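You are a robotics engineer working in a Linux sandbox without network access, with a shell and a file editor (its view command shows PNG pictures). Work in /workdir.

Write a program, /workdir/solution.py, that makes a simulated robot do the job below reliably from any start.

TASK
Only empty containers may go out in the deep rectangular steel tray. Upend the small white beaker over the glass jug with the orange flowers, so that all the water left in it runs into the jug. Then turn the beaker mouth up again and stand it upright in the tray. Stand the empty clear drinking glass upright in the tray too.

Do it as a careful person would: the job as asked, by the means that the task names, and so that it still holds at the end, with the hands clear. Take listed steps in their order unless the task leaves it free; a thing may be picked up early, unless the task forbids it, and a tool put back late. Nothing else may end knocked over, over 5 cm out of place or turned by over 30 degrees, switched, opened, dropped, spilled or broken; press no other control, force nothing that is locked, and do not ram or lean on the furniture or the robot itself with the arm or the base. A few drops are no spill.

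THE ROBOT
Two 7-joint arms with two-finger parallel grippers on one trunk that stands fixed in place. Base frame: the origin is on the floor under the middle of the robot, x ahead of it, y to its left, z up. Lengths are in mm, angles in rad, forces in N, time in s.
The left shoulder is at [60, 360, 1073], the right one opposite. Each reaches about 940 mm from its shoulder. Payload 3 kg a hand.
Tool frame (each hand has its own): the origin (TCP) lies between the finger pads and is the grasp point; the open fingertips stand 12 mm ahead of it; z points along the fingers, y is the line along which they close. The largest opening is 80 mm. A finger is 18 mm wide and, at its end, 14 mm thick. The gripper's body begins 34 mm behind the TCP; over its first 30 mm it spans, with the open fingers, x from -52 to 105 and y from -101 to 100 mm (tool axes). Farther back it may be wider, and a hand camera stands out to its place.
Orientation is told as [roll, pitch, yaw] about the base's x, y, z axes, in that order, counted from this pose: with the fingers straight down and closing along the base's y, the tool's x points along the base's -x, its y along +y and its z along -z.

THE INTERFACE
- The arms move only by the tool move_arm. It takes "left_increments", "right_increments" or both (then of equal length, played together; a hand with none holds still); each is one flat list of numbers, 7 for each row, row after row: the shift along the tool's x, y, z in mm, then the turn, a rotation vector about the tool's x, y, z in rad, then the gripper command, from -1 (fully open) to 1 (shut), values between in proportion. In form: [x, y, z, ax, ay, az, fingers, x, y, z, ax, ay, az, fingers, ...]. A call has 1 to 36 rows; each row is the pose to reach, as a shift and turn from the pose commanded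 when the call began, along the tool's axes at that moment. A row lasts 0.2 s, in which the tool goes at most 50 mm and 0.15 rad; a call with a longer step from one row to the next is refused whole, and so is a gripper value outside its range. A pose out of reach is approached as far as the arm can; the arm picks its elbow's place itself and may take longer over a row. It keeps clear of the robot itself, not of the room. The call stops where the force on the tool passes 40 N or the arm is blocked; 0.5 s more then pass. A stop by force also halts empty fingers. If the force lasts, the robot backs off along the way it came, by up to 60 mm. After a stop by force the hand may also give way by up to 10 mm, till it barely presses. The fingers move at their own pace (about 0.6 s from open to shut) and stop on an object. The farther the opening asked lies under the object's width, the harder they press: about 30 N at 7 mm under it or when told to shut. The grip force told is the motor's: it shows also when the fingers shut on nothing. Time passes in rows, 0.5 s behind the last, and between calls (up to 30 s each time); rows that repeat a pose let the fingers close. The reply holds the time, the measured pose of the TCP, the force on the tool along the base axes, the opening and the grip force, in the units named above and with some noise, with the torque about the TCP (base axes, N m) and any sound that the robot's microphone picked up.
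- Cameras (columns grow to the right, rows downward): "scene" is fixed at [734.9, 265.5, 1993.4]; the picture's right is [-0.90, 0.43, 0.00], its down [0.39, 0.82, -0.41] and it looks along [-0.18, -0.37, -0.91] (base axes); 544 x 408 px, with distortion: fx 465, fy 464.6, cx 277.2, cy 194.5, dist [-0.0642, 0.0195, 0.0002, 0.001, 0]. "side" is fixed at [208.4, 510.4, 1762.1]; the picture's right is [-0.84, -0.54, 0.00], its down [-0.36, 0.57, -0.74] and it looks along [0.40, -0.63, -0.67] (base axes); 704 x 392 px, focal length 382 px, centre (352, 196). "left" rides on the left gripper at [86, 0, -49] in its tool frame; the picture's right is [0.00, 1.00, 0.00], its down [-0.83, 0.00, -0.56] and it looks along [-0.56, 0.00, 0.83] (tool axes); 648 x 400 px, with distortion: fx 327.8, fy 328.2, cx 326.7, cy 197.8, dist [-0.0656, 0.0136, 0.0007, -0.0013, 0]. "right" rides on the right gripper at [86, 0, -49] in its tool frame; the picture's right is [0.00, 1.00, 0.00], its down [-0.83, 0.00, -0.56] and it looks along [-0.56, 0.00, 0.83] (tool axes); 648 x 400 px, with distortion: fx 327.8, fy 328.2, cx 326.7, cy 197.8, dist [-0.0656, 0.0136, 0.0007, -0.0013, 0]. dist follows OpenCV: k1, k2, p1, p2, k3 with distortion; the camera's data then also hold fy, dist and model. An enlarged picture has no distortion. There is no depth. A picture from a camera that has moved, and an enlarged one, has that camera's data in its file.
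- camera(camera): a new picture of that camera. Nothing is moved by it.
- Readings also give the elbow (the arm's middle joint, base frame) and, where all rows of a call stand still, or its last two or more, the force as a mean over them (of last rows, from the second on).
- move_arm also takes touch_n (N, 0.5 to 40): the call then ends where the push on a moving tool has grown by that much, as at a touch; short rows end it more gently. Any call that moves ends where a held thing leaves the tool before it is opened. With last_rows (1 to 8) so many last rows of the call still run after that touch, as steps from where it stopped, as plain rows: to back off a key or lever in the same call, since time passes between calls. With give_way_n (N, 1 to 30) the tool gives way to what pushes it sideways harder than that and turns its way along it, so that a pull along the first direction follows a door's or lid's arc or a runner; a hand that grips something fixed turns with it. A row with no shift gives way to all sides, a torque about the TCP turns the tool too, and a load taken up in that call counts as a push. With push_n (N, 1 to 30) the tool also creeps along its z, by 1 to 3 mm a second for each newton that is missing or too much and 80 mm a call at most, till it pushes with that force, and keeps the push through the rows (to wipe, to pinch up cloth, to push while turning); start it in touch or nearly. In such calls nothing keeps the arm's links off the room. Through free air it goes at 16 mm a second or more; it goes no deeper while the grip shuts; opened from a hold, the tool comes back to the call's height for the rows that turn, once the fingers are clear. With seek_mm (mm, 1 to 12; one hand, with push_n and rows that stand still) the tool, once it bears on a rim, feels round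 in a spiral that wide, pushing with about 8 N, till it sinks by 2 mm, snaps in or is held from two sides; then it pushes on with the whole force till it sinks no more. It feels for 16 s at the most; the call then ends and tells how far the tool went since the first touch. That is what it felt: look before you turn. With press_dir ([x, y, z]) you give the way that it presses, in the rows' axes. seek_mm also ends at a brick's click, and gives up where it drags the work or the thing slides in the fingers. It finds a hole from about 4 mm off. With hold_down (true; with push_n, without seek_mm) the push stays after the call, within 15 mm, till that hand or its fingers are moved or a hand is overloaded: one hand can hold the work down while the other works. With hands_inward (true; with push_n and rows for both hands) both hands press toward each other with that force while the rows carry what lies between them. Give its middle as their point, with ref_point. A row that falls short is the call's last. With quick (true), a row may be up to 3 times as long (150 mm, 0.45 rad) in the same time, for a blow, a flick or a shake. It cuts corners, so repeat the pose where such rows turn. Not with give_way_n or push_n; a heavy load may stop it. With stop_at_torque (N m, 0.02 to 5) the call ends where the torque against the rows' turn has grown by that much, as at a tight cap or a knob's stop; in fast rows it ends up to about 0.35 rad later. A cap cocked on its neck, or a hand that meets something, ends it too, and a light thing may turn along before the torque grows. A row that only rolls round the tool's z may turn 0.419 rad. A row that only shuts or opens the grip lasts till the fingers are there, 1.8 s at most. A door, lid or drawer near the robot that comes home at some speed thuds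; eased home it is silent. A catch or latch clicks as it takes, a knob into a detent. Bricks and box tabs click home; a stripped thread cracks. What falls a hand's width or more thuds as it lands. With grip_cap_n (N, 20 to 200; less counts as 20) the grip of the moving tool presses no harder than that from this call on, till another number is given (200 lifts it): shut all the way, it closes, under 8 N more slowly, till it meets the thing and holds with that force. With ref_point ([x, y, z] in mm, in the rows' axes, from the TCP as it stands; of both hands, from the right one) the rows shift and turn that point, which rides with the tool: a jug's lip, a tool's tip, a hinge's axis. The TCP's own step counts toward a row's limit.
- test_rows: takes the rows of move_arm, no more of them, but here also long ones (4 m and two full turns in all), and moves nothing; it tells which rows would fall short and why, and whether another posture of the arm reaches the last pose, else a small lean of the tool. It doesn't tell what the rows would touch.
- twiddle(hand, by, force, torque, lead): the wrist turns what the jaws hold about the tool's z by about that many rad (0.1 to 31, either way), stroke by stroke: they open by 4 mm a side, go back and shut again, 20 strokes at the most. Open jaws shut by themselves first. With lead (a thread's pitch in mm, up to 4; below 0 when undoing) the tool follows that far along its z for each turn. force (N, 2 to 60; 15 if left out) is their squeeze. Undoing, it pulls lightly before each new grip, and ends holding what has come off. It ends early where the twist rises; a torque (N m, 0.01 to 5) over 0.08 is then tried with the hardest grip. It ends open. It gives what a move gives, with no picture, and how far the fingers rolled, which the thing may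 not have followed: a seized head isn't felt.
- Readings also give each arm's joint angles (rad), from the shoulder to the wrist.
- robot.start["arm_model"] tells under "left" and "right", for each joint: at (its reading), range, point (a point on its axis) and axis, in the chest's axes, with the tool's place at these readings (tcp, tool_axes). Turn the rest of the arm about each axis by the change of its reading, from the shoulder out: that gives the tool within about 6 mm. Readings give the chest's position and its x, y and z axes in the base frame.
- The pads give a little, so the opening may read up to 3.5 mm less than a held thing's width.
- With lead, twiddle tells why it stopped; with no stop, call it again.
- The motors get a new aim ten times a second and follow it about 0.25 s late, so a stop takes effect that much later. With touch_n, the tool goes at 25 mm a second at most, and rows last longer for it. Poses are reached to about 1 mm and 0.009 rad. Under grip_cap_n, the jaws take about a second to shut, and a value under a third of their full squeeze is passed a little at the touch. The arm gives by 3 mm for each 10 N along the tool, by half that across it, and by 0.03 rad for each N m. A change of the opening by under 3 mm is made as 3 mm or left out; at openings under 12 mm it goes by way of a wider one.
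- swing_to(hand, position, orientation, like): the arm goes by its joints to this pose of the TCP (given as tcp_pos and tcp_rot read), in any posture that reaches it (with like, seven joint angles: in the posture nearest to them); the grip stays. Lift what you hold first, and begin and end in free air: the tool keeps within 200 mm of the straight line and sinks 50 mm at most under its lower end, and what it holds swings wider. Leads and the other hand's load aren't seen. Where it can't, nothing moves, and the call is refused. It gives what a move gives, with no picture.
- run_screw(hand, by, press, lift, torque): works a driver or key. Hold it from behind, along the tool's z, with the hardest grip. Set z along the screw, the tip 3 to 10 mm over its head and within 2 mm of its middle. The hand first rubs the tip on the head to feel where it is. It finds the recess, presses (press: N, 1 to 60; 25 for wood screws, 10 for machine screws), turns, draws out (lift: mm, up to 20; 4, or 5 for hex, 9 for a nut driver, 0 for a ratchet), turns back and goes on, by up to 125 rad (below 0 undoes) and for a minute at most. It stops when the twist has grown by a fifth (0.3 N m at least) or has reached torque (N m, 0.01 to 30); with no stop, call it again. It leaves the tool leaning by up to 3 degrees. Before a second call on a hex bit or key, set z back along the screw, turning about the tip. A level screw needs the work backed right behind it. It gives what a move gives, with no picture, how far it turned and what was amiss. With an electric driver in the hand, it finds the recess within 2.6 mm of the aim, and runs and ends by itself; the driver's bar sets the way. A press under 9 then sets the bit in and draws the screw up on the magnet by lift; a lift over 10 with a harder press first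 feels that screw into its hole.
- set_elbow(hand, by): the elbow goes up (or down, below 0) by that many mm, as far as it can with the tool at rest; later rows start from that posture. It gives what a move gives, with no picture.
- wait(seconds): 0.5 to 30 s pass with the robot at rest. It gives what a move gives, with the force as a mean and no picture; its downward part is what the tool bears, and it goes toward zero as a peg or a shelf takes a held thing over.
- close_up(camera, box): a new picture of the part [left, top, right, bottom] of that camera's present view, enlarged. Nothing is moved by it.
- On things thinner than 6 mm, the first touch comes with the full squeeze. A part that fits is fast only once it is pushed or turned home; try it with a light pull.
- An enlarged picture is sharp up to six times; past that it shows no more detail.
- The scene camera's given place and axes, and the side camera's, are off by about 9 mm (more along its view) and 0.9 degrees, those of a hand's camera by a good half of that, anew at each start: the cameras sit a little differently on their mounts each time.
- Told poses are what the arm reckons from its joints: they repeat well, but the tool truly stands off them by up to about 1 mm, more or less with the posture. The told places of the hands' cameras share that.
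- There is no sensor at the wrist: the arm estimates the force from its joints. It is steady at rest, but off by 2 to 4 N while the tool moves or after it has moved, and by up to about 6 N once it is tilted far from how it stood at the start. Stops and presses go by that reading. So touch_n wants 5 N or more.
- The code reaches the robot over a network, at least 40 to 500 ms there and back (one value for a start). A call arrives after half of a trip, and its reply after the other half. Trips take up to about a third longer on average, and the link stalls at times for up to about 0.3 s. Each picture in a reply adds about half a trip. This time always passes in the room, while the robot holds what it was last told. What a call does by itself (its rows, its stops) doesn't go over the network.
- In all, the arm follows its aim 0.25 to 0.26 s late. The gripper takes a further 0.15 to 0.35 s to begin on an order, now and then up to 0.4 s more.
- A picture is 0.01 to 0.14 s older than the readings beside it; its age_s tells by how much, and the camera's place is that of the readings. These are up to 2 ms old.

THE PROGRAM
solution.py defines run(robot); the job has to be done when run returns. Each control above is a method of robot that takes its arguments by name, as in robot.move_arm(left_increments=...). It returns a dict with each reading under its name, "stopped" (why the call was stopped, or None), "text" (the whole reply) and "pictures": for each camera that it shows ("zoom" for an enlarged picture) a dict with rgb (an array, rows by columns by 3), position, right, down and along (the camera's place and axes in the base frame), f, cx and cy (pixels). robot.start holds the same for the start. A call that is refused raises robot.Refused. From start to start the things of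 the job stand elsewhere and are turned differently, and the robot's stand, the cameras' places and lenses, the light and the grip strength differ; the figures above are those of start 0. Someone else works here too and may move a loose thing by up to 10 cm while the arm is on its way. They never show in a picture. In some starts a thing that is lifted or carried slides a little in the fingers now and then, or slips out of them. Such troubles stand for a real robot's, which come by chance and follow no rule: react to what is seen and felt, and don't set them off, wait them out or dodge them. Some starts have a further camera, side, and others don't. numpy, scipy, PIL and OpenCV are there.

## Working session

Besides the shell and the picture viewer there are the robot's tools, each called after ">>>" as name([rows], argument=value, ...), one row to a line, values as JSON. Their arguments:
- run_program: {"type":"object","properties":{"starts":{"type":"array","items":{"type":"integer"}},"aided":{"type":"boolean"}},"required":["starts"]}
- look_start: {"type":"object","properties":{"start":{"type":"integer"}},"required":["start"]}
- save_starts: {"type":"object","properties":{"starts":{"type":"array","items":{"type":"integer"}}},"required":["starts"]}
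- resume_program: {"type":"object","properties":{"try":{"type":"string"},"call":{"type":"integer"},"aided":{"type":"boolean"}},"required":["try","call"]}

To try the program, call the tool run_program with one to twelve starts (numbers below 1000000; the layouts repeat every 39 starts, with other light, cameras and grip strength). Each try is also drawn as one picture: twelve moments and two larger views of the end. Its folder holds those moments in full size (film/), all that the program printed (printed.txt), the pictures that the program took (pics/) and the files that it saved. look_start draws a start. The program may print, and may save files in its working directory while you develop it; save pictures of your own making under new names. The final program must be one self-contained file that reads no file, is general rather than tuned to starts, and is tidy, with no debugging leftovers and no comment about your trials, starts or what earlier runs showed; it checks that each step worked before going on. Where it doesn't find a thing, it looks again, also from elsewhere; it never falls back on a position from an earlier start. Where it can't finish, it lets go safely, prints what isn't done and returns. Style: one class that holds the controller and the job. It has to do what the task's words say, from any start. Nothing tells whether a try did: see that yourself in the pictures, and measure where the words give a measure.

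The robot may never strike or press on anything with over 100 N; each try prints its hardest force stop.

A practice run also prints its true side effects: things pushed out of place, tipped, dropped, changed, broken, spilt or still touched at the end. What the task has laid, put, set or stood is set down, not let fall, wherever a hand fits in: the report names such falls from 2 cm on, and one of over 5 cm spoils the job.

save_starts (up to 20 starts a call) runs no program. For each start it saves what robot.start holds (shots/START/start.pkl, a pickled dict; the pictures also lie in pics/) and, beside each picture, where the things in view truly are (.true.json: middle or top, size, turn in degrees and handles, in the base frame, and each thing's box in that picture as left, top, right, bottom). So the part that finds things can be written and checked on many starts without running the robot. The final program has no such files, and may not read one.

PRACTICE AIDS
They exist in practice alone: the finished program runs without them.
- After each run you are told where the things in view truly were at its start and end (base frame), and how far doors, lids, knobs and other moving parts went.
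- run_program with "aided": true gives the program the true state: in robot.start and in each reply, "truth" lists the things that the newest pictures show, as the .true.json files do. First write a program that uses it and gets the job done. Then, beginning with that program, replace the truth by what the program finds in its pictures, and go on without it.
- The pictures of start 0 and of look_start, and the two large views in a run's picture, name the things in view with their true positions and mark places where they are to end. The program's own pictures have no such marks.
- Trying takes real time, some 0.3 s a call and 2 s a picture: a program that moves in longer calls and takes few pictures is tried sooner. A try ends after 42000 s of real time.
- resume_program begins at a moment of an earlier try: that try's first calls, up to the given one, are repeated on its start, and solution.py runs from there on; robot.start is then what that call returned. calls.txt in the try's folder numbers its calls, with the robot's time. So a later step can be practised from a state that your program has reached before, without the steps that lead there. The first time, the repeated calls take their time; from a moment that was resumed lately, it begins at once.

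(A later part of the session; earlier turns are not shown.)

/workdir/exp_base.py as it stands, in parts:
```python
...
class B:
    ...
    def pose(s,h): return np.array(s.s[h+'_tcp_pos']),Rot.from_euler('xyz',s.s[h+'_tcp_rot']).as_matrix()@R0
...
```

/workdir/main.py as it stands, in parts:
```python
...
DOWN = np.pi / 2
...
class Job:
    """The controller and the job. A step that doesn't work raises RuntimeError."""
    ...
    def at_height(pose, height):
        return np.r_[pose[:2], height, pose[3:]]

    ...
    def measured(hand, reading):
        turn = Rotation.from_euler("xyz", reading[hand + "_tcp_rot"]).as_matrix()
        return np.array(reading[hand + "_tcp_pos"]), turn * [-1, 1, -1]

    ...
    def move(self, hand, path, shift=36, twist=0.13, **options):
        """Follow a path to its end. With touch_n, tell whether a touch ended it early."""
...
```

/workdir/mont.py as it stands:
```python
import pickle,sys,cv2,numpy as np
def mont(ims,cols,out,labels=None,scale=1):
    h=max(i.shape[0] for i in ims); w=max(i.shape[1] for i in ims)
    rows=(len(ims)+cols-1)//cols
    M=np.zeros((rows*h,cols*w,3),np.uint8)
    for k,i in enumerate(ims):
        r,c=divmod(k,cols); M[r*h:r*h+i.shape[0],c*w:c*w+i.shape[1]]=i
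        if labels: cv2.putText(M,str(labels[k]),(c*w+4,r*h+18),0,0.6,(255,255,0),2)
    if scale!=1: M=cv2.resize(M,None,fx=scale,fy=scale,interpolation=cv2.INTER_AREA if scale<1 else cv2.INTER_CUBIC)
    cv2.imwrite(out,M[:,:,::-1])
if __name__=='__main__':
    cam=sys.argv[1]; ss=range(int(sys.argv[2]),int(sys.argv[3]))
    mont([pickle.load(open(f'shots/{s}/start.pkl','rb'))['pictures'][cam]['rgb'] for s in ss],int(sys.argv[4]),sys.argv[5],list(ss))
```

View /workdir/runs/025_start65/film.png

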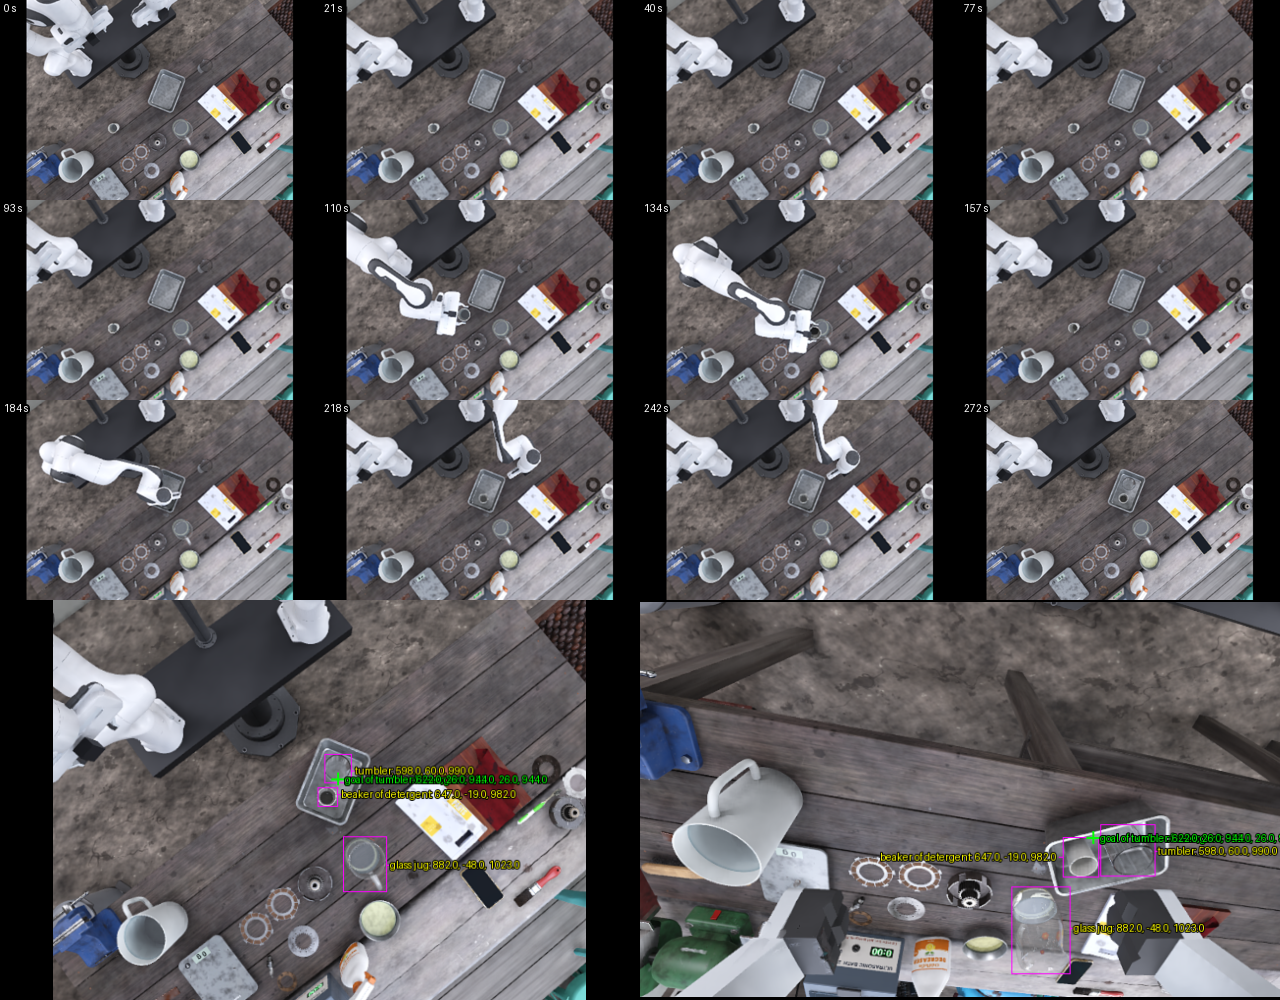

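```bash
cd /workdir && cp main.py final_v25.py && cat > probe.py <<'E'

def run(robot):
    np.set_printoptions(precision=2,suppress=True)
    j=Job(robot); h='right'; R=robot.start
    print(R['text'][:500])
    def show():
        r=robot.close_up(camera='side',box=[0,0,700,390]) if 0 else robot.camera(camera=h)
        robot.camera(camera='left')
        print([(t['name'],t.get('centre')) for t in r.get('truth',[]) if 'beaker' in t['name']], r[h+'_tcp_pos'], r[h+'_gripper_width'], r[h+'_wrist_force'])
    show()
    p,A=j.measured(h,R); y,t,ro=Rotation.from_matrix(A).as_euler('ZYZ'); j.pose[h]=np.r_[p,y,t-DOWN,ro]; j.opening[h]=0
    for k in range(2):
        r=j.move(h,[j.at_height(j.pose[h],984)],shift=2,touch_n=6); print(r,j.reading['stopped']); show()
E
cat main.py probe.py > solution.py
```

```text
(no output)
```

>>> resume_program(try="025_start65", call=61, aided=true)

```text
start 65: the program crashed; ended at 138 s after 2 calls; force stops 0; side effects: detergent cup is still touched; picture: runs/026_start65/film.png
truly, at the start (base frame, mm): beaker of detergent middle [603.0, -374.0, 978.0], turned 112.0 degrees; glass jug middle [882.0, -48.0, 1023.0], turned 169.0 degrees; wash tray top [622.0, 26.0, 944.0], turned -60.0 degrees; tumbler middle [648.0, 313.0, 986.0], turned -111.0 degrees
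truly, at the end (base frame, mm): beaker of detergent middle [601.0, -372.0, 1244.0], turned 107.0 degrees; glass jug middle [882.0, -48.0, 1023.0], turned 169.0 degrees; wash tray top [622.0, 26.0, 944.0], turned -60.0 degrees; tumbler middle [648.0, 313.0, 986.0], turned -111.0 degrees; plastic water pitcher middle [625.0, -665.0, 1033.0], turned 0.0 degrees; cork-lined clutch plate middle [830.0, -340.0, 942.0], turned -60.0 degrees; cork-lined clutch plate middle [840.0, -455.0, 942.0], turned -78.0 degrees; empty clutch basket middle [840.0, -215.0, 966.0], turned -90.0 degrees
truly, parts that move: parts scale tare button slides from 0 (shut) to 2 (open) mm: -0 at the start, -0 to -0 on the way, -0 at the end; degreaser spray trigger turns from 0 (shut) to 20 (open) degrees: -0 at the start, -0 to -0 on the way, -0 at the end
time_s: 137.8
left_tcp_pos: [300.1, 330.2, 1430.0]
left_tcp_rot: [-0.002, 0.0, -0.201]
left_wrist_force: [2.2, 2.4, 2.4]
left_torque: [-0.39, 0.37, -0.15]
left_gripper_width: 79.9
left_gripper_force: 0.0
left_joint angles: [0.108, -0.681, 0.007, 1.717, 0.007, 2.105, -0.084]
left_elbow: [-73.9, 374.0, 1370.9]
right_tcp_pos: [601.8, -372.9, 1259.7]
right_tcp_rot: [-0.024, 1.321, -2.745]
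right_wrist_force: [3.8, 0.8, 3.4]
right_torque: [-0.11, 0.11, -0.12]
right_gripper_width: 54.7
right_gripper_fo
Traceback (most recent call last):
  File "solution.py", line 989, in run
    show()
    ~~~~^^
  File "solution.py", line 988, in show
    print([(t['name'],t.get('centre')) for t in r.get('truth',[]) if 'beaker' in t['name']], r[h+'_tcp_pos'], r[h+'_gripper_width'], r[h+'_wrist_force'])
                                                                                             ~^^^^^^^^^^^^^^
KeyError: 'right_tcp_pos'
```

```bash
cd /workdir && cat > probe.py <<'E'

def run(robot):
    j=Job(robot); h='right'; R=robot.start
    def show():
        r=robot.camera(camera=h); robot.camera(camera='left'); R=j.reading
        print([t.get('centre') for t in r.get('truth',[]) if 'beaker' in t['name']], R[h+'_tcp_pos'], R[h+'_gripper_width'], R[h+'_wrist_force'],R['stopped'],[(k,v) for k,v in R.items() if k not in robot.start])
    p,A=j.measured(h,R); y,t,ro=Rotation.from_matrix(A).as_euler('ZYZ'); j.pose[h]=np.r_[p,y,t-DOWN,ro]; j.opening[h]=0
    show()
    try: j.move(h,[j.at_height(j.pose[h],1037)],shift=20)
    except RuntimeError as e: print(e)
    show(); print(j.reading['text'][-500:])
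E
cat main.py probe.py > solution.py
```

```text
(no output)
```

>>> resume_program(try="025_start65", call=61, aided=true)

```text
start 65: the program ran to its end; ended at 141 s after 5 calls; force stops 0; side effects: detergent cup is still touched; picture: runs/027_start65/film.png
truly, at the start (base frame, mm): beaker of detergent middle [603.0, -374.0, 978.0], turned 112.0 degrees; glass jug middle [882.0, -48.0, 1023.0], turned 169.0 degrees; wash tray top [622.0, 26.0, 944.0], turned -60.0 degrees; tumbler middle [648.0, 313.0, 986.0], turned -111.0 degrees
truly, at the end (base frame, mm): beaker of detergent middle [602.0, -372.0, 1020.0], turned 107.0 degrees; glass jug middle [882.0, -48.0, 1023.0], turned 169.0 degrees; wash tray top [622.0, 26.0, 944.0], turned -60.0 degrees; tumbler middle [648.0, 313.0, 986.0], turned -111.0 degrees; cork-lined clutch plate middle [830.0, -340.0, 942.0], turned -60.0 degrees; cork-lined clutch plate middle [840.0, -455.0, 942.0], turned -78.0 degrees; plastic water pitcher middle [625.0, -665.0, 1033.0], turned 0.0 degrees; empty clutch basket middle [840.0, -215.0, 966.0], turned -90.0 degrees; new toothed clutch plate middle [965.0, -360.0, 941.0], turned -90.0 degrees; spark plug middle [963.0, -490.0, 950.0], turned -30.0 degrees; parts scale tare button middle [799.0, -695.0, 959.0], slid to -0.0 (shut 0.0, open 2.0); parts scale middle [885.0, -640.0, 949.0], turned -90.0 degrees; steel wash tray middle [622.0, 26.0, 977.0], turned -60.0 degrees
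truly, parts that move: parts scale tare button slides from 0 (shut) to 2 (open) mm: -0 at the start, -0 to -0 on the way, -0 at the end
[[601.0, -372.0, 1244.0]] [601.8, -372.9, 1259.7] 54.7 [3.8, 0.8, 3.4] None []
[[601.0, -372.0, 1020.0]] [601.8, -373.5, 1036.6] 54.7 [4.7, -0.6, 5.6] None []
.0, 1370.9]
right_tcp_pos: [601.8, -373.5, 1036.6]
right_tcp_rot: [-0.024, 1.321, -2.747]
right_wrist_force: [4.7, -0.6, 5.6]
right_torque: [-0.18, 0.67, 0.15]
right_gripper_width: 54.7
right_gripper_force: 40.3
right_joint angles: [-0.099, -0.113, -0.031, 2.536, 2.304, 0.754, 0.532]
right_elbow: [106.0, -366.9, 1395.9]
right joints allow a turn about the tool's z of: [1.571, -4.189]
chest position: [-0.2, 0.1, 1073.0]
chest axes: [[1.0, 0.0, 0.0001], [0.0, 1.0, -0.0001], [-0.0001, 0.0001, 1.0]]
```

```bash
cd /workdir && cp main.py solution.py && md5sum main.py solution.py final_v25.py && wc -l solution.py && cat emp.py && ls && sed -n 1,330p solution.py
```

```text
401c96c0ac4145f5a6df91bacb7457be  main.py
401c96c0ac4145f5a6df91bacb7457be  solution.py
401c96c0ac4145f5a6df91bacb7457be  final_v25.py
979 solution.py
import sys,glob,json,cv2,numpy as np
from mont import mont
ims=[];lab=[]
for d in sorted(sum((glob.glob(f'runs/{int(r):03d}_*') for r in sys.argv[1:]),[]),key=lambda d:int(d.split('start')[1])):
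    fs=[]
    for f in sorted(glob.glob(d+'/pics/*zoom.json')):
        p=json.load(open(f))
        if 1160<p['position'][2]<1200 and abs(p['along'][2]+.745)<.03: fs.append(f[:-4]+'png')
    for f,t in zip((fs[0],fs[-1]) if fs else (),('before','after')):
        im=cv2.imread(f)[:,:,::-1]; h,w=im.shape[:2]; r=int(h*.33)
        ims.append(cv2.resize(im[h//2-r:h//2+r,w//2-r:w//2+r],(170,170),interpolation=cv2.INTER_AREA)); lab.append(d.split('start')[1]+' '+t)
mont(ims,8,'v/a.png',lab)
c2.pkl
cl.py
cv.py
dev.py
devres.py
e1.py
ed.py
emp.py
exp_base.py
final_v25.py
h1.py
h2.py
k1.py
kin.py
lg.sh
main.py
main_v17.py
main_v19.py
mont.py
noside.py
old
p1.py
p2.py
pics
pm.py
probe.py
qs.py
rep.py
runs
shots
slide.py
solution.py
start0
summ.py
t0.py
t1.py
t10.py
t11.py
t12.py
t13.py
t14.py
t2.py
t3.out
t3.py
t4.py
t5.py
t6.py
t7.py
t8.py
t9.py
truth.py
v
"""Empty the beaker into the jug, then stand the beaker and the glass in the tray.

The things are found by their rims. One Kalman filter joins the sightings of
all cameras and learns how each camera sits on its mount; stereo from the hand
cameras maps the rest of the bench. The beaker is upended in a grip from the
side, stood down, and taken again from above, since only that grip fits into
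the tray. The glass is as wide as the open jaws and is taken by its wall. Each
step is checked and, after a trouble, begun anew; what has fallen over is
picked up and stood on the bench first.

Lengths are in mm, angles in rad. A pose is (x, y, z, yaw, dip, roll): the
fingers point along yaw and by dip below the level, and roll is the turn about
them, 0 with the hand's camera underneath.
"""
from itertools import product

import cv2
import numpy as np
from numpy.linalg import norm
from scipy import ndimage
from scipy.spatial import cKDTree
from scipy.spatial.transform import Rotation

HANDS = ("right", "left")
INWARD = {"right": 1, "left": -1}
CAMERAS = HANDS + ("scene", "side")

BENCH = 940.0
TRAY_FLOOR = BENCH + 4
WORK_MIDDLE, WORK_SPAN = (640, 0), (420, 620)

# A thing's outline runs round a core rectangle, which is a point for round
# things. Counted from the core, "rim" is the distance of the visible rim and
# "wall" the range that is solid. A fallen thing is placed by the middle of its
# axis, which its taper tilts, and turned by its mouth; each of its rings has a
# place on the axis and a radius, and the first "clear" ones show all round.
THINGS = ("tray", "beaker", "glass", "jug")
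FALLEN = {"beaker": "fallen beaker", "glass": "fallen glass"}
SHAPES = {
    "tray": dict(height=75, core=(96.5, 61.7), rim=19.0, wall=(12, 23)),
    "beaker": dict(height=75, core=(0, 0), rim=27.8, wall=(0, 29)),
    "glass": dict(height=92, core=(0, 0), rim=38.5, wall=(0, 40)),
    "jug": dict(height=166, core=(0, 0), rim=50.7, wall=(0, 62)),
    "fallen beaker": dict(height=26, core=(37.5, 0), rim=29.0, taper=0.14, clear=0,
                          rings=((37.5, 29), (-37.5, 23))),
    "fallen glass": dict(height=38, core=(46, 0), rim=39.5, taper=0.1, clear=2,
                         rings=((46, 39.5), (-36, 33), (-46, 35))),
}

# How a thing is sought: the grid, the range of turns, and the shares of its
# outline that edges follow by chance and in a clear view.
SEARCH = {
    "tray": dict(cell=2.0, turns=np.pi, match=(0.3, 0.9)),
    "beaker": dict(cell=0.8, turns=0, match=(0.5, 0.95)),
    "glass": dict(cell=0.8, turns=0, match=(0.3, 0.8)),
    "jug": dict(cell=0.9, turns=0, match=(0.2, 0.7)),
    "fallen beaker": dict(cell=1.2, turns=2 * np.pi, match=(0.55, 0.95)),
    "fallen glass": dict(cell=1.0, turns=2 * np.pi, match=(0.2, 0.6)),
}
SEEN = 0.55             # clear views' worth by which a thing counts as seen

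# The filter's state: shift and turn of each camera, then x, y of each thing.
STATE = {name: slice(6 * i, 6 * i + 6) for i, name in enumerate(CAMERAS)}
STATE.update({name: slice(24 + 2 * i, 26 + 2 * i) for i, name in enumerate(THINGS)})
STATE.update({fallen: STATE[name] for name, fallen in FALLEN.items()})
MOUNT_SPREAD = np.array([6.0, 6.0, 12.0, 0.011, 0.011, 0.011])

# Grips from above: the TCP's depth under the rim and its offsets from the axis
# along the jaws, the openings to come and to leave with, and the widths that
# mean a hold.
OPEN = 80.0
TOP_GRIPS = {
    "beaker": dict(depth=23, offsets=(0.0,), come=OPEN, leave=72.0, hold=(48.0, 60.0)),
    "glass": dict(depth=28, offsets=(36.5, -36.5), come=40.0, leave=24.0, hold=(1.2, 12.0)),
    "fallen beaker": dict(come=OPEN, hold=(48.0, 60.0)),
    "fallen glass": dict(come=OPEN, hold=(68.0, 79.0)),
}
FINGERTIP = 12          # ahead of the TCP; a thing may slide down that far and still hang
SLID_WIDTH = 0.8        # by this the jaws close when the glass has slid to their tips
LIFTS = BENCH + np.array([175, 195, 290])
SLOTS = {"beaker": (52, 66), "glass": (44, 58)}     # from the tray's middle, along it

# Grips from the side: their height, how far the thing's axis lies ahead of the
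# TCP and, on a fallen thing, how far the hand may lean and slides up from its foot.
SIDE_GRIPS = {"beaker": dict(height=51, ahead=4, lean=0.18, slide=0),
              "glass": dict(height=55, ahead=10, lean=0.1, slide=55)}
SIDE_DIP = 0.25
POUR_HEIGHT = BENCH + SHAPES["jug"]["height"] + 124     # lets the hand roll over the jug
CARRY_HEIGHT = POUR_HEIGHT + 30         # the hand sinks while the arm changes its posture
BEAKER_TAPER = 0.14     # growth of its width with height, which tells a slide
LOOKOUT = 235           # this far off, the hand's camera sees the jug past the beaker
THROW = 6               # how far the water flies on beyond the lip

# The hand without its fingers, as x, y, z ranges in the tool frame.
HAND_BOXES = (((-52, 32), (-102, 102), (-105, -34)),
              ((32, 106), (-25, 25), (-85, -34)),
              ((-50, 50), (-50, 50), (-260, -105)))
LINK_RADIUS = 60
REST_JOINTS = np.array([0.1, -0.7, 0.0, 1.7, 0.0, 2.1, 0.0])
STRAIGHT_ELBOW = 0.62   # the elbow's angle at full reach
ELBOW_SWING = 0.25      # turned out farther, the elbow sinks as the hand rolls
DOWN = np.pi / 2
ATTEMPTS = 6

# The right hand's rest, and the poses it looks from; the first three serve for stereo.
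REST = (300, -330, 1430, 0.2, DOWN, 0)
TOUR = ((260, -400, 1430, 0, DOWN, 0), (260, -330, 1430, 0, DOWN, 0), (330, -330, 1430, 0, DOWN, 0),
        (500, -250, 1420, 0.3, 1.1, -DOWN), (690, -150, 1420, 0.3, 0.75, -np.pi))


class Job:
    """The controller and the job. A step that doesn't work raises RuntimeError."""

    def __init__(self, robot):
        self.robot = robot
        self.reading = robot.start
        self.cameras = [name for name in CAMERAS if name in robot.start["pictures"]]
        self.opening = dict.fromkeys(HANDS, OPEN)
        self.pose = {hand: np.array([*self.reading[hand + "_tcp_pos"],
                                     self.reading[hand + "_tcp_rot"][2], DOWN, 0.0])
                     for hand in HANDS}
        self.rest = {hand: self.mirrored(hand, REST) for hand in HANDS}
        self.hull = np.vstack([self.surface(box) for box in HAND_BOXES])

        self.mean = np.zeros(32)
        self.cov = np.diag(np.r_[np.kron([0.58, 0.58, 1, 1], MOUNT_SPREAD), np.zeros(8)] ** 2)
        self.yaw = {}                               # of each thing that is found
        self.floor = dict.fromkeys(SHAPES, BENCH)   # what each thing stands on
        self.clutter = None                         # all else on the bench
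        self.front = np.inf                         # the bench reaches at least this near
        self.held = None                            # hand, thing, and pose it was taken at
        self.poured = self.spilt = False

    # ---------------------------------------------------------------- geometry

    @staticmethod
    def turn(vector):
        return Rotation.from_rotvec(vector).as_matrix()

    @staticmethod
    def heading(yaw):
        return np.array([np.cos(yaw), np.sin(yaw)])

    @staticmethod
    def axes(pose):
        return Rotation.from_euler("ZYZ", [pose[3], DOWN + pose[4], pose[5]]).as_matrix()

    @staticmethod
    def mirrored(hand, pose):
        """A pose of the right hand, for either hand."""
        return np.array(pose, float) * ([1, INWARD[hand]] * 3)

    @staticmethod
    def at_height(pose, height):
        return np.r_[pose[:2], height, pose[3:]]

    def shifted(self, pose, offset):
        """The pose moved along its own tool axes."""
        return np.r_[pose[:3] + self.axes(pose) @ offset, pose[3:]]

    @staticmethod
    def steps(path, shift, twist):
        """The poses after a path's first, at most shift and twist apart."""
        poses = []
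        for start, end in zip(path, path[1:]):
            change = end - start
            count = max(1, norm(change[:3]) / shift, abs(change[3:]).sum() / twist)
            poses.extend(np.linspace(start, end, int(np.ceil(count)) + 1)[1:])
        return poses

    @staticmethod
    def surface(box):
        """Points all over the faces of a box."""
        points = np.array(list(product(*(np.linspace(low, high, (high - low) // 18 + 2)
                                         for low, high in box))))
        return points[(points[..., None] == box).any((1, 2))]

    def from_shoulder(self, hand, point):
        """Distance and bearing of a point, in plan."""
        x, y = np.subtract(point[:2], self.robot.start["arm_model"][hand]["point"][0][:2])
        return np.hypot(x, y), np.arctan2(y, x)

    # ------------------------------------------------------------------ seeing

    def place(self, name):
        return self.mean[STATE[name]].copy()

    def top(self, name):
        return self.floor[name] + SHAPES[name]["height"]

    def in_tray(self, name):
        offset = (self.place(name) - self.place("tray")) @ [1, 1j]
        return abs(self.off_core("tray", offset, self.yaw["tray"])) < 1

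    def outlook(self, camera, picture):
        """Place and axes of a picture's camera, with its mount error put right."""
        axes = np.column_stack([picture[key] for key in ("right", "down", "along")])
        error = self.mean[STATE[camera]]
        return picture["position"] + axes @ error[:3], axes @ self.turn(error[3:])

    def sample(self, camera, picture, image, points):
        """The image's values at points of the room, and which points it shows."""
        origin, axes = self.outlook(camera, picture)
        x, y, depth = np.moveaxis(((points - origin) @ axes).astype("f4"), -1, 0)
        x, y = (np.clip(side / np.maximum(depth, 1), -3, 3) for side in (x, y))
        k1, k2, p1, p2, k3 = map(float, picture.get("dist", np.zeros(5)))
        r2 = x * x + y * y
        gain = 1 + r2 * (k1 + r2 * (k2 + r2 * k3)) + 2 * (p1 * y + p2 * x)
        u = picture["cx"] - 0.5 + picture["f"] * (x * gain + p2 * r2)
        v = picture["cy"] - 0.5 + picture.get("fy", picture["f"]) * (y * gain + p1 * r2)
        rows, columns = image.shape
        shown = (depth > 1) & (u > 2) & (u < columns - 3) & (v > 2) & (v < rows - 3)
        values = cv2.remap(image, u.astype("f4"), v.astype("f4"), cv2.INTER_CUBIC,
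                           borderMode=cv2.BORDER_REPLICATE)
        return values, shown

    @staticmethod
    def grey(picture, blur):
        return cv2.GaussianBlur(np.log(np.float32(picture["rgb"]).mean(2) + 20), (0, 0), blur)

    @staticmethod
    def off_core(name, offsets, yaw):
        """Way from a thing's core to points; x, y are held as complex numbers."""
        length, width = SHAPES[name]["core"]
        local = offsets * np.exp(-1j * yaw)
        nearest = np.clip(local.real, -length, length) + 1j * np.clip(local.imag, -width, width)
        return (local - nearest) * np.exp(1j * yaw)

    @staticmethod
    def outline(name, yaw, ray):
        """The loops that a thing at the end of ray shows, cast on the level plane through it."""
        shape, circle = SHAPES[name], np.exp(1j * np.radians(np.arange(2, 360, 4)))
        if name in THINGS:
            corners = np.sign([circle.real, circle.imag]).T * shape["core"] @ [1, 1j]
            return np.array([corners + shape["rim"] * circle]) * np.exp(1j * yaw)
        away, rings = ray[:2] @ [1, 1j], []
        for along, radius in shape["rings"]:
            plan = away + (along + 1j * radius * circle.real) * np.exp(1j * yaw)
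            rise = radius * circle.imag + along * shape["taper"] / 2
            rings.append(plan / (1 + rise / ray[2]) - away)
        points = np.hstack(rings)
        silhouette = points[(points[:, None] / circle).real.argmax(0)]
        return np.array([silhouette, *rings[:shape["clear"]]])

    @staticmethod
    def template(loops, half):
        """The filter that gives 1 where edges follow the loops, and 0 on parallel lines."""
        dots, ways = [], []
        for loop in np.c_[loops, loops[:, 0]]:
            run = np.r_[0, abs(np.diff(loop)).cumsum()]
            dots.append(np.interp(np.arange(0, run[-1], 2), run, loop))
            ways.append(np.exp(2j * np.angle(np.gradient(dots[-1]))))
        dots, ways = np.hstack(dots), np.hstack(ways)
        share = 1 / np.exp(-0.25 * abs(dots[:, None] - dots) ** 2).sum(1)   # overlaps count once
        across = share * (np.average(ways, weights=share) - ways)
        rows, columns = (np.exp(-0.25 * (np.c_[-half:half + 1] - side) ** 2)
                         for side in (dots.real, dots.imag))
        return rows * across @ columns.T / (4 * np.pi * abs(np.vdot(ways, across)))

    def sight(self, name, camera, picture, middle, span):
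        """Spots near middle where the picture's edges run along the thing's outline."""
        (cell, turns, (chance, clear)), level = SEARCH[name].values(), self.top(name)
        origin, axes = self.outlook(camera, picture)
        ray = [*middle, level] - origin
        extent = 5 * cell + max(abs(self.outline(name, yaw, ray)[0]).max() for yaw in range(6))
        xs, ys = (np.arange(m - s - extent, m + s + extent, cell) for m, s in zip(middle, span))
        blur = max(0.3, 0.5 * cell * picture["f"] / norm(ray))
        grid = np.stack(np.broadcast_arrays(xs[:, None], ys, level), -1)
        plan, shown = self.sample(camera, picture, self.grey(picture, blur), grid)

        # Edge directions as double angles: bright and dark rims match alike.
        gx, gy = cv2.Scharr(plan, -1, 0, 1) / 32, cv2.Scharr(plan, -1, 1, 0) / 32
        power, cos2, sin2 = (cv2.GaussianBlur(part, (0, 0), 0.7) for part in
                             (gx * gx + gy * gy, gx * gx - gy * gy, 2 * gx * gy))
        weight = shown / (power + 1e-4 * cell)
        cos2, sin2 = cos2 * weight, sin2 * weight

        match, yaws = np.zeros_like(plan), np.zeros_like(plan)
        for yaw in np.linspace(0, turns, 1 + int(19 * turns), endpoint=False):
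            kernel = self.template(self.outline(name, yaw, ray) / cell, int(extent / cell))
            score = (cv2.filter2D(cos2, -1, np.float32(kernel.real))
                     + cv2.filter2D(sin2, -1, np.float32(kernel.imag)))
            yaws[score > match] = yaw
            match = np.maximum(match, score)

        peaks = (match > chance) & (match == cv2.dilate(match, np.ones((11, 11))))
        peaks &= (abs(grid[..., :2] - middle) <= span).all(-1)
        best = np.argsort(-match[peaks])[:20]
        worth = np.interp(match[peaks][best], (chance, clear), (0, 1))
        spots = list(zip(worth, grid[peaks][best], yaws[peaks][best]))
        return dict(camera=camera, origin=origin, axes=axes, spots=spots)

    def restarted(self, name, place, spread):
        """The filter's state with all that it knew of one thing replaced."""
        mean, cov, own = self.mean.copy(), self.cov.copy(), STATE[name]
        mean[own] = place
        cov[own, :] = cov[:, own] = 0
        cov[own, own] = spread ** 2 * np.eye(2)
        return mean, cov

    def weigh(self, name, sightings, mean, cov):
        """Feed a filter state with the spot of each sighting that suits it best."""
        votes, folds = 0j, 2 if name in THINGS else 1
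        by_camera = dict.fromkeys(CAMERAS, 0.0)
        for sighting in sightings:
            mount, axes, options = STATE[sighting["camera"]], sighting["axes"], []
            for worth, point, yaw in sighting["spots"]:
                ray = point - sighting["origin"]
                onto_rim = np.column_stack([np.eye(2), -ray[:2] / ray[2]])
                slope = np.zeros((2, len(mean)))
                slope[:, STATE[name]] = np.eye(2)
                slope[:, mount] = -onto_rim @ np.hstack([axes, np.cross(axes.T, ray).T])
                miss = point[:2] - mean[STATE[name]] - slope[:, mount] @ (mean - self.mean)[mount]
                noise = (1.4 * SEARCH[name]["cell"]) ** 2 * onto_rim @ onto_rim.T
                trust = np.linalg.inv(slope @ cov @ slope.T + noise)
                merit = worth * (1 - miss @ trust @ miss / 20)
                if merit > 0:
                    options.append((merit, yaw, miss, slope, trust))
            if options:
                merit, yaw, miss, slope, trust = max(options, key=lambda option: option[0])
                gain = cov @ slope.T @ trust
                mean, cov = mean + gain @ miss, cov - gain @ slope @ cov
                cov = (cov + cov.T) / 2
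                votes += merit * np.exp(1j * folds * yaw)
                by_camera[sighting["camera"]] += merit
        return dict(support=abs(votes), cameras=sum(min(1, part) for part in by_camera.values()),
                    mean=mean, cov=cov, place=mean[STATE[name]], yaw=np.angle(votes) / folds)

    def guesses(self, name, sightings):
        """Distinct places on which sightings agree, the best first, whatever was known before."""
```

```bash
cd /workdir && sed -n 330,680p solution.py
```

```text
        """Distinct places on which sightings agree, the best first, whatever was known before."""
        ranked = sorted((s for s in sightings if s["spots"]), key=lambda s: -s["spots"][0][0])
        tried, distinct = [], []
        for first in ranked:
            others = [s for s in ranked if s is not first]
            for spot in first["spots"][:5]:
                tried.append(self.weigh(name, [dict(first, spots=[spot])] + others,
                                        *self.restarted(name, spot[1][:2], 200)))
        for guess in sorted(tried, key=lambda guess: -guess["support"]):
            if all(norm(guess["place"] - other["place"]) > 20 for other in distinct):
                distinct.append(guess)
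        return distinct

    def believe(self, name, guess):
        self.mean, self.cov, self.yaw[name] = guess["mean"], guess["cov"], guess["yaw"]

    def picture(self, camera):
        return self.robot.camera(camera=camera)["pictures"][camera]

    def close_ups(self, name, cameras, middle, span):
        """Sightings from new enlarged pictures, by each camera that has the place in view."""
        for camera in cameras:
            point, lens = np.r_[middle, self.top(name)], self.robot.start["pictures"][camera]
            if camera in HANDS:
                now, axes_now = self.measured(camera, self.reading)
                then, axes_then = self.measured(camera, self.robot.start)
                point = then + axes_then @ axes_now.T @ (point - now)
            origin, axes = self.outlook(camera, lens)
            x, y, depth = (point - origin) @ axes
            scale, size = lens["f"] / max(depth, 1), np.shape(lens["rgb"])[1::-1]
            pixel = np.array([lens["cx"] + scale * x, lens["cy"] + scale * y])
            if (pixel > 0).all() and (pixel < size).all():
                half = scale * (span + SHAPES[name]["rim"] + SHAPES[name]["core"][0])
                box = np.clip([pixel - half, pixel + half], 0, size).astype(int)
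                reply = self.robot.close_up(camera=camera, box=box.ravel().tolist())
                yield self.sight(name, camera, reply["pictures"]["zoom"], middle, (span, span))

    def survey(self, elsewhere):
        """Look over the bench, find the four things and map the rest; list what has fallen."""
        views, triples = [], {}
        change = np.array([50, 30, -70, 0.15, 0, 0]) * elsewhere
        for hand in HANDS:
            self.park(hand)
        for hand in HANDS:
            for pose in TOUR:
                self.move(hand, [self.mirrored(hand, pose + change)])
                views.append((hand, self.picture(hand)))
            triples[hand] = [picture for _, picture in views[-5:-2]]
            self.park(hand)
        views += [(camera, self.picture(camera)) for camera in self.cameras[2:]]
        fallen = [name for name in THINGS if self.locate(name, views) != name]
        for name in THINGS:
            length, width = SHAPES[name]["core"]
            depth = abs(self.heading(self.yaw[name])) @ [length, width] + SHAPES[name]["rim"]
            self.front = min(self.front, self.place(name)[0] - depth)
        self.map_clutter(np.vstack([self.stereo(hand, *triples[hand]) for hand in HANDS]))
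        return fallen

    def locate(self, name, views):
        """Find a thing standing anywhere, or fallen near its last place; give its shape's name."""
        scan = [self.sight(name, *view, WORK_MIDDLE, WORK_SPAN) for view in views]
        if self.identify(name, views, scan):
            return name
        if name in FALLEN and name in self.yaw:
            tiles = self.place(name) + list(product((-160, 0, 160), repeat=2))
            scan = [sighting for tile in tiles
                    for sighting in self.close_ups(FALLEN[name], self.cameras, tile, 85)]
            if self.identify(FALLEN[name], views, scan):
                return FALLEN[name]
        raise RuntimeError(f"the {name} is not seen on the bench")

    def identify(self, name, views, sightings):
        """Look closely at whatever the sightings suggest; tell whether the thing is among it."""
        rivals, checked = self.guesses(name, sightings), []
        for rival in rivals[:4]:
            if rival["support"] > 0.55 * rivals[0]["support"]:
                near = [self.sight(name, *view, rival["place"], (30, 30)) for view in views]
                near += self.close_ups(name, self.cameras, rival["place"], 45)
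                checked.append(self.weigh(name, near, rival["mean"], rival["cov"]) | {"of": rival})
        best = max(checked, key=lambda guess: guess["support"], default=None)
        if best is None or best["support"] < 6 * SEEN or best["cameras"] < 3 * SEEN:
            return False
        self.believe(name, best["of"])
        return True

    def stereo(self, hand, beside, middle, ahead):
        """Points of the room at which three pictures of one hand agree."""
        details = [(picture, self.grey(picture, 1) - self.grey(picture, 3))
                   for picture in (middle, beside, ahead)]
        origin, axes = self.outlook(hand, middle)
        v, u = np.indices(details[0][1].shape)
        pixels = np.dstack([u - middle["cx"], v - middle["cy"], np.full(u.shape, middle["f"])])
        rays = pixels @ axes.T
        rays /= -rays[..., 2:]
        own, _ = self.sample(hand, *details[0], origin + 500 * rays)
        best, drops = np.zeros_like(own), np.zeros_like(own)
        for drop in 1 / np.linspace(1 / origin[2], 1 / (origin[2] - BENCH - 255), 86):
            match = 1.0
            for detail in details[1:]:
                other, shown = self.sample(hand, *detail, origin + drop * rays)
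                power = cv2.blur(own * own + other * other, (11, 11)) + 2e-4
                match = np.minimum(match, 2 * shown * cv2.blur(own * other, (11, 11)) / power)
            drops[match > best] = drop
            best = np.maximum(best, match)
        return (origin + drops[..., None] * rays)[best > 0.75]

    def map_clutter(self, points):
        """Keep the dense points that belong to none of the four things, as solid columns."""
        edges = [np.arange(self.front - 30, 1200, 8), np.arange(-900, 900, 8),
                 np.arange(BENCH + 14, BENCH + 240, 8)]
        count = np.histogramdd(points, edges)[0]
        cells = np.stack(np.meshgrid(*(edge[:-1] + 4 for edge in edges), indexing="ij"), -1)
        solid = (count > 0) & (27 * ndimage.uniform_filter(count, 3) > 40)
        for name in THINGS:
            halo = np.where(cells[solid][:, 2] > self.top(name) - 25, 50, 28)
            solid[solid] = self.gap(name, cells[solid] * [1, 1, 0], filled=True) > halo
        clumps, _ = ndimage.label(solid, np.ones((3, 3, 3)))
        solid &= np.bincount(clumps.ravel())[clumps] > 7
        solid = np.logical_or.accumulate(solid[..., ::-1], axis=2)[..., ::-1]
        self.clutter = cKDTree(cells[solid])

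    def confirm(self, name, hand=None, spread=2.5):
        """Check that a thing stands where it is thought to, first with that hand's camera.

        With no hand looking at it, the arm may hide it; then it is enough
        that it is not seen elsewhere.
        """
        cov, own = self.cov.copy(), STATE[name]
        cov[own, own] += spread ** 2 * np.eye(2)
        cameras = sorted(self.cameras, key=lambda camera: (camera != hand, camera in HANDS))
        sightings, elsewhere = [], False
        for sighting in self.close_ups(name, cameras, self.place(name), 60 if hand else 110):
            sightings.append(sighting)
            here = self.weigh(name, sightings, self.mean, cov)
            rival = max((0.75 * guess["support"] for guess in self.guesses(name, sightings)
                         if norm(guess["place"] - here["place"]) > 4), default=0)
            if here["support"] > max(SEEN, rival):
                self.believe(name, here)
                return
            elsewhere = rival > max(SEEN / 2, here["support"])
        if hand or elsewhere:
            raise RuntimeError(f"the {name} is not seen where it was expected")

    def find(self, name, span=125):
        """Look round a thing's last place; tell whether it is seen there, at rest."""
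        for _ in range(8):
            sightings = list(self.close_ups(name, self.cameras, self.place(name), span))
            here = self.weigh(name, sightings, self.mean, self.cov)
            best = (self.guesses(name, sightings) + [here])[0]
            if here["support"] > max(SEEN, 0.7 * best["support"]):
                self.believe(name, here)
                return True
            if best["support"] < 2 * SEEN:
                break
            self.believe(name, best)
        return False

    # ---------------------------------------------------------------- planning

    def arm(self, hand, joints):
        """Points of the seven joints and the TCP; axes of the joints and of the tool."""
        model = self.robot.start["arm_model"][hand]
        points = np.vstack([model["point"], model["tcp"]]) + self.robot.start["chest position"]
        axes = np.vstack([model["axis"], model["tool_axes"]])
        turns = self.turn(axes[:7] * (joints - model["at"])[:, None])
        for i in reversed(range(7)):
            points[i + 1:] = points[i] + (points[i + 1:] - points[i]) @ turns[i].T
            axes[i + 1:] = axes[i + 1:] @ turns[i].T
        return points, axes

    def solve(self, hand, pose, joints):
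        """Joint angles near the given ones, elbow up, that reach a pose; else None."""
        low, high = (np.array(self.robot.start["arm_model"][hand]["range"]) + [0.06, -0.06]).T
        low[3] = STRAIGHT_ELBOW
        if pose[4] >= DOWN:
            high[3] = np.pi     # from above, the arm comes nearer by swinging its elbow out
        wanted = self.axes(pose)
        for _ in range(25):
            points, axes = self.arm(hand, joints)
            miss = np.r_[(pose[:3] - points[7]) / 300,
                         Rotation.from_matrix(wanted @ axes[7:]).as_rotvec()]
            if norm(miss) < 0.003:
                return joints
            slope = np.vstack([np.cross(axes[:7], points[7] - points[:7]).T / 300, axes[:7].T])
            slope[:, 2] = 0
            change = slope.T @ np.linalg.solve(slope @ slope.T + 5e-4 * np.eye(6), miss)
            joints = np.clip(joints + change / max(1, abs(change).max() / 0.4), low, high)
        return None

    def gap(self, name, points, filled=False):
        """Distance of each point from one of the four things."""
        inner, outer = SHAPES[name]["wall"]
        out = abs(self.off_core(name, (points[:, :2] - self.place(name)) @ [1, 1j], self.yaw[name]))
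        aside = out - np.clip(out, 0 if filled else inner, outer)
        return np.hypot(aside, np.maximum(0, points[:, 2] - self.top(name)))

    def room(self, points, handled):
        """Least distance from the points to what stands on the bench, but for one thing."""
        gaps = [self.gap(name, points) for name in THINGS if name != handled]
        return np.min(gaps + [self.clutter.query(points, distance_upper_bound=100)[0]])

    def hand_room(self, pose, opening, handled):
        """The room round the fingers, and that round the rest of the hand."""
        fingers = np.array([(x, way * (opening / 2 + y), z)
                            for way, x in product((1, -1), (10, -10))
                            for y, z in ((0, 12), (15, 12), (22, -10), (28, -22))])
        return [self.room(pose[:3] + part @ self.axes(pose).T, handled)
                for part in (fingers, self.hull)]

    def postures(self, hand, path):
        """Poses along a path from rest, each with its joint angles; empty if out of reach."""
        joints, found = REST_JOINTS, []
        for pose in self.steps([self.rest[hand], *path], 60, 0.35):
            joints = self.solve(hand, pose, joints)
            if joints is None:
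                return []
            found.append((pose, joints))
        return found

    def path_room(self, hand, path, opening, handled):
        """The least room of hand and arm on a path from rest; below 0 if out of reach."""
        rooms = []
        for pose, joints in self.postures(hand, path):
            points, axes = self.arm(hand, joints)
            links = np.vstack([np.linspace(points[3], points[5], 6), points[6],
                               points[5] + 65 * axes[5], points[5] - 65 * axes[5]])
            rooms.append(min(self.room(links, handled), links[:, 2].min() - BENCH) - LINK_RADIUS)
            rooms.extend(self.hand_room(pose, opening, handled))
        return min(rooms, default=-1)

    def in_reach(self, hand, path):
        """Whether the robot itself finds that it can follow a path from here."""
        coarse = 1.0
        while len(poses := self.steps([self.pose[hand], *path], 200 * coarse, 0.7 * coarse)) > 36:
            coarse *= 1.2
        rows = self.rows(hand, poses).ravel().tolist()
        return "fall short" not in self.robot.test_rows(**{hand + "_increments": rows})["text"]

    def top_grip(self, hand, name, place, floor, offset, opening, height):
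        """The roomiest pose from above for a thing standing at place, with its merit."""
        options = []
        for slant in np.linspace(-1.8, 1.8, 19):
            yaw = self.from_shoulder(hand, place)[1] + slant
            level = floor + SHAPES[name]["height"] - TOP_GRIPS[name]["depth"]
            pose = self.shifted(np.r_[place, level, yaw, DOWN, 0], (0, offset, 0))
            rooms = np.minimum(self.hand_room(pose, opening, name), 22)
            reach = self.from_shoulder(hand, pose)[0]
            strain = max(0, reach - 640, 4 * (280 - reach))
            if rooms.min() > 3:
                options.append((rooms.sum() - 3 * abs(slant) - 0.08 * strain, pose))
        for merit, pose in sorted(options, key=lambda option: -option[0]):
            if self.path_room(hand, [self.at_height(pose, height), pose], opening, name) > 3:
                return merit, pose
        return None

    def plan_transfer(self, name, place, target, floor):
        """The arguments of transfer for a thing standing at place; or None."""
        shape, (_, offsets, come, leave, _) = SHAPES[name], TOP_GRIPS[name].values()
        outline = shape["rim"] * self.heading(np.arange(0, 2 * np.pi, 0.4)).T
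        track = (np.linspace(place, target, 30)[:, None] + outline).reshape(-1, 2)
        for height in LIFTS:
            foot = np.full(len(track), height - FINGERTIP - shape["height"])
            if self.room(np.c_[track, foot], name) < 10:
                continue
            options = []
            for hand, offset in product(HANDS, offsets):
                take = self.top_grip(hand, name, place, self.floor[name], offset, come, height)
                put = take and self.top_grip(hand, name, target, floor, offset, leave, height)
                if put:
                    merit = take[0] + put[0] - 0.01 * self.from_shoulder(hand, place)[0]
                    options.append((merit, hand, take[1], put[1]))
            for _, hand, take, put in sorted(options, key=lambda option: -option[0]):
                over, across = self.at_height(take, height), self.at_height(put, height)
                path = [over, take, over, across, put]
                if self.path_room(hand, path, leave, name) > 3 and self.in_reach(hand, path):
                    return hand, name, take, put, height, target, floor
        return None

    def side_grips(self, hand, name, place, way):
        """Ways into a side grip on a thing at place, the hand slanting that way to its arm.

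        Each is a merit and the poses from high up down to the grip.
        """
        reach, bearing = self.from_shoulder(hand, place)
        height, ahead, _, _ = SIDE_GRIPS[name].values()
        for slant in np.arange(0.25, 1.4, 0.1):
            pose = np.r_[place, BENCH + height, bearing + way * slant, SIDE_DIP, way * np.pi]
            grip, before = (self.shifted(pose, (0, 0, -ahead - back)) for back in (0, 60))
            high = self.at_height(before, CARRY_HEIGHT) * [1, 1, 1, 1, 1, 0.75]
            room = min(self.hand_room(before, OPEN, name) + self.hand_room(grip, OPEN, name))
            if room > 12:
                merit = min(room, 35) - 15 * abs(slant - 0.5) - 0.05 * max(0, reach - 650)
                yield merit, [high, self.at_height(before, grip[2] + 95), before, grip]

    def tipping(self, hand, slant, short, slid=0.0):
        """A lookout before the jug, then poses that upend the beaker with its lip over it.

        The hand stands at slant to its arm, which keeps the wrist bent, and
        tips the beaker to that side. It aims short of the jug's middle by
        short; slid is how far the beaker has sunk in the fingers.
        """
        bearing, way = self.from_shoulder(hand, self.place("jug"))[1], np.sign(slant)
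        aim = self.place("jug") - short * self.heading(bearing)
        aside = self.heading(bearing + slant + way * np.pi / 2)
        lip, poses = SHAPES["beaker"]["height"] - SIDE_GRIPS["beaker"]["height"] - slid, []
        for tilt in np.linspace(0, np.pi, 9):
            out = (lip + THROW) * np.sin(tilt) + SHAPES["beaker"]["rim"] * max(0, np.cos(tilt))
            dip = np.interp(tilt, [1.9, np.pi], [SIDE_DIP, -0.1])
            poses.append(np.r_[aim - out * aside, POUR_HEIGHT, bearing + slant, dip,
                               way * (np.pi - tilt)])
        lookout = np.r_[poses[0][:2] - LOOKOUT * self.heading(bearing), CARRY_HEIGHT, poses[0][3:]]
        return [lookout] + poses

    def level_carry(self, hand, start, end):
        """Poses at carrying height on which the hand's slant to its arm changes evenly."""
        poses = np.linspace(*(self.at_height(pose, CARRY_HEIGHT) for pose in (start, end)), 6)
        bearings = np.array([self.from_shoulder(hand, pose)[1] for pose in poses])
        poses[:, 3] += bearings - np.linspace(bearings[0], bearings[-1], len(poses))
        return list(poses)

    def plan_tippings(self):
        """For each hand and side that can pour: hand, slant, and how far it aims short."""
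        found = []
        for hand, way in product(HANDS, (1, -1)):
            for short, slant in product((0, 4, 8, 12, 16, 20), (0.4, 0.3, 0.55, 0.75)):
                path = self.tipping(hand, way * slant, short - 2)[::-1]
                if self.path_room(hand, path, OPEN, "beaker") > 8 and self.in_reach(hand, path):
                    found.append((hand, way * slant, short))
                    break
        return [tip for tip in found if tip[2] <= max(12, min(other[2] for other in found))]

    def plan_pour(self, place, tippings):
        """Hand, approach, slant and short aim for pouring a beaker at place; or None."""
        options = [(merit - short, hand, approach, slant, short) for hand, slant, short in tippings
                   for merit, approach in self.side_grips(hand, "beaker", place, np.sign(slant))]
        for _, hand, approach, slant, short in sorted(options, key=lambda option: -option[0]):
            tipping = self.tipping(hand, slant, short)
            path = approach + self.level_carry(hand, approach[-1], tipping[0]) + tipping[1:]
            if self.path_room(hand, path, OPEN, "beaker") > 8 and self.in_reach(hand, path):
                return hand, approach, slant, short
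        return None

    def plan_stow(self, name, place):
        """The transfer of a thing at place to a free end of the tray; or None."""
        middle, along = self.place("tray"), self.heading(self.yaw["tray"])
        other = self.place("glass" if name == "beaker" else "beaker")

        def stretch(end):
            return max(self.from_shoulder("right", middle + end * SLOTS["beaker"][0] * along)[0],
                       self.from_shoulder("left", middle - end * SLOTS["glass"][0] * along)[0] - 30)
```

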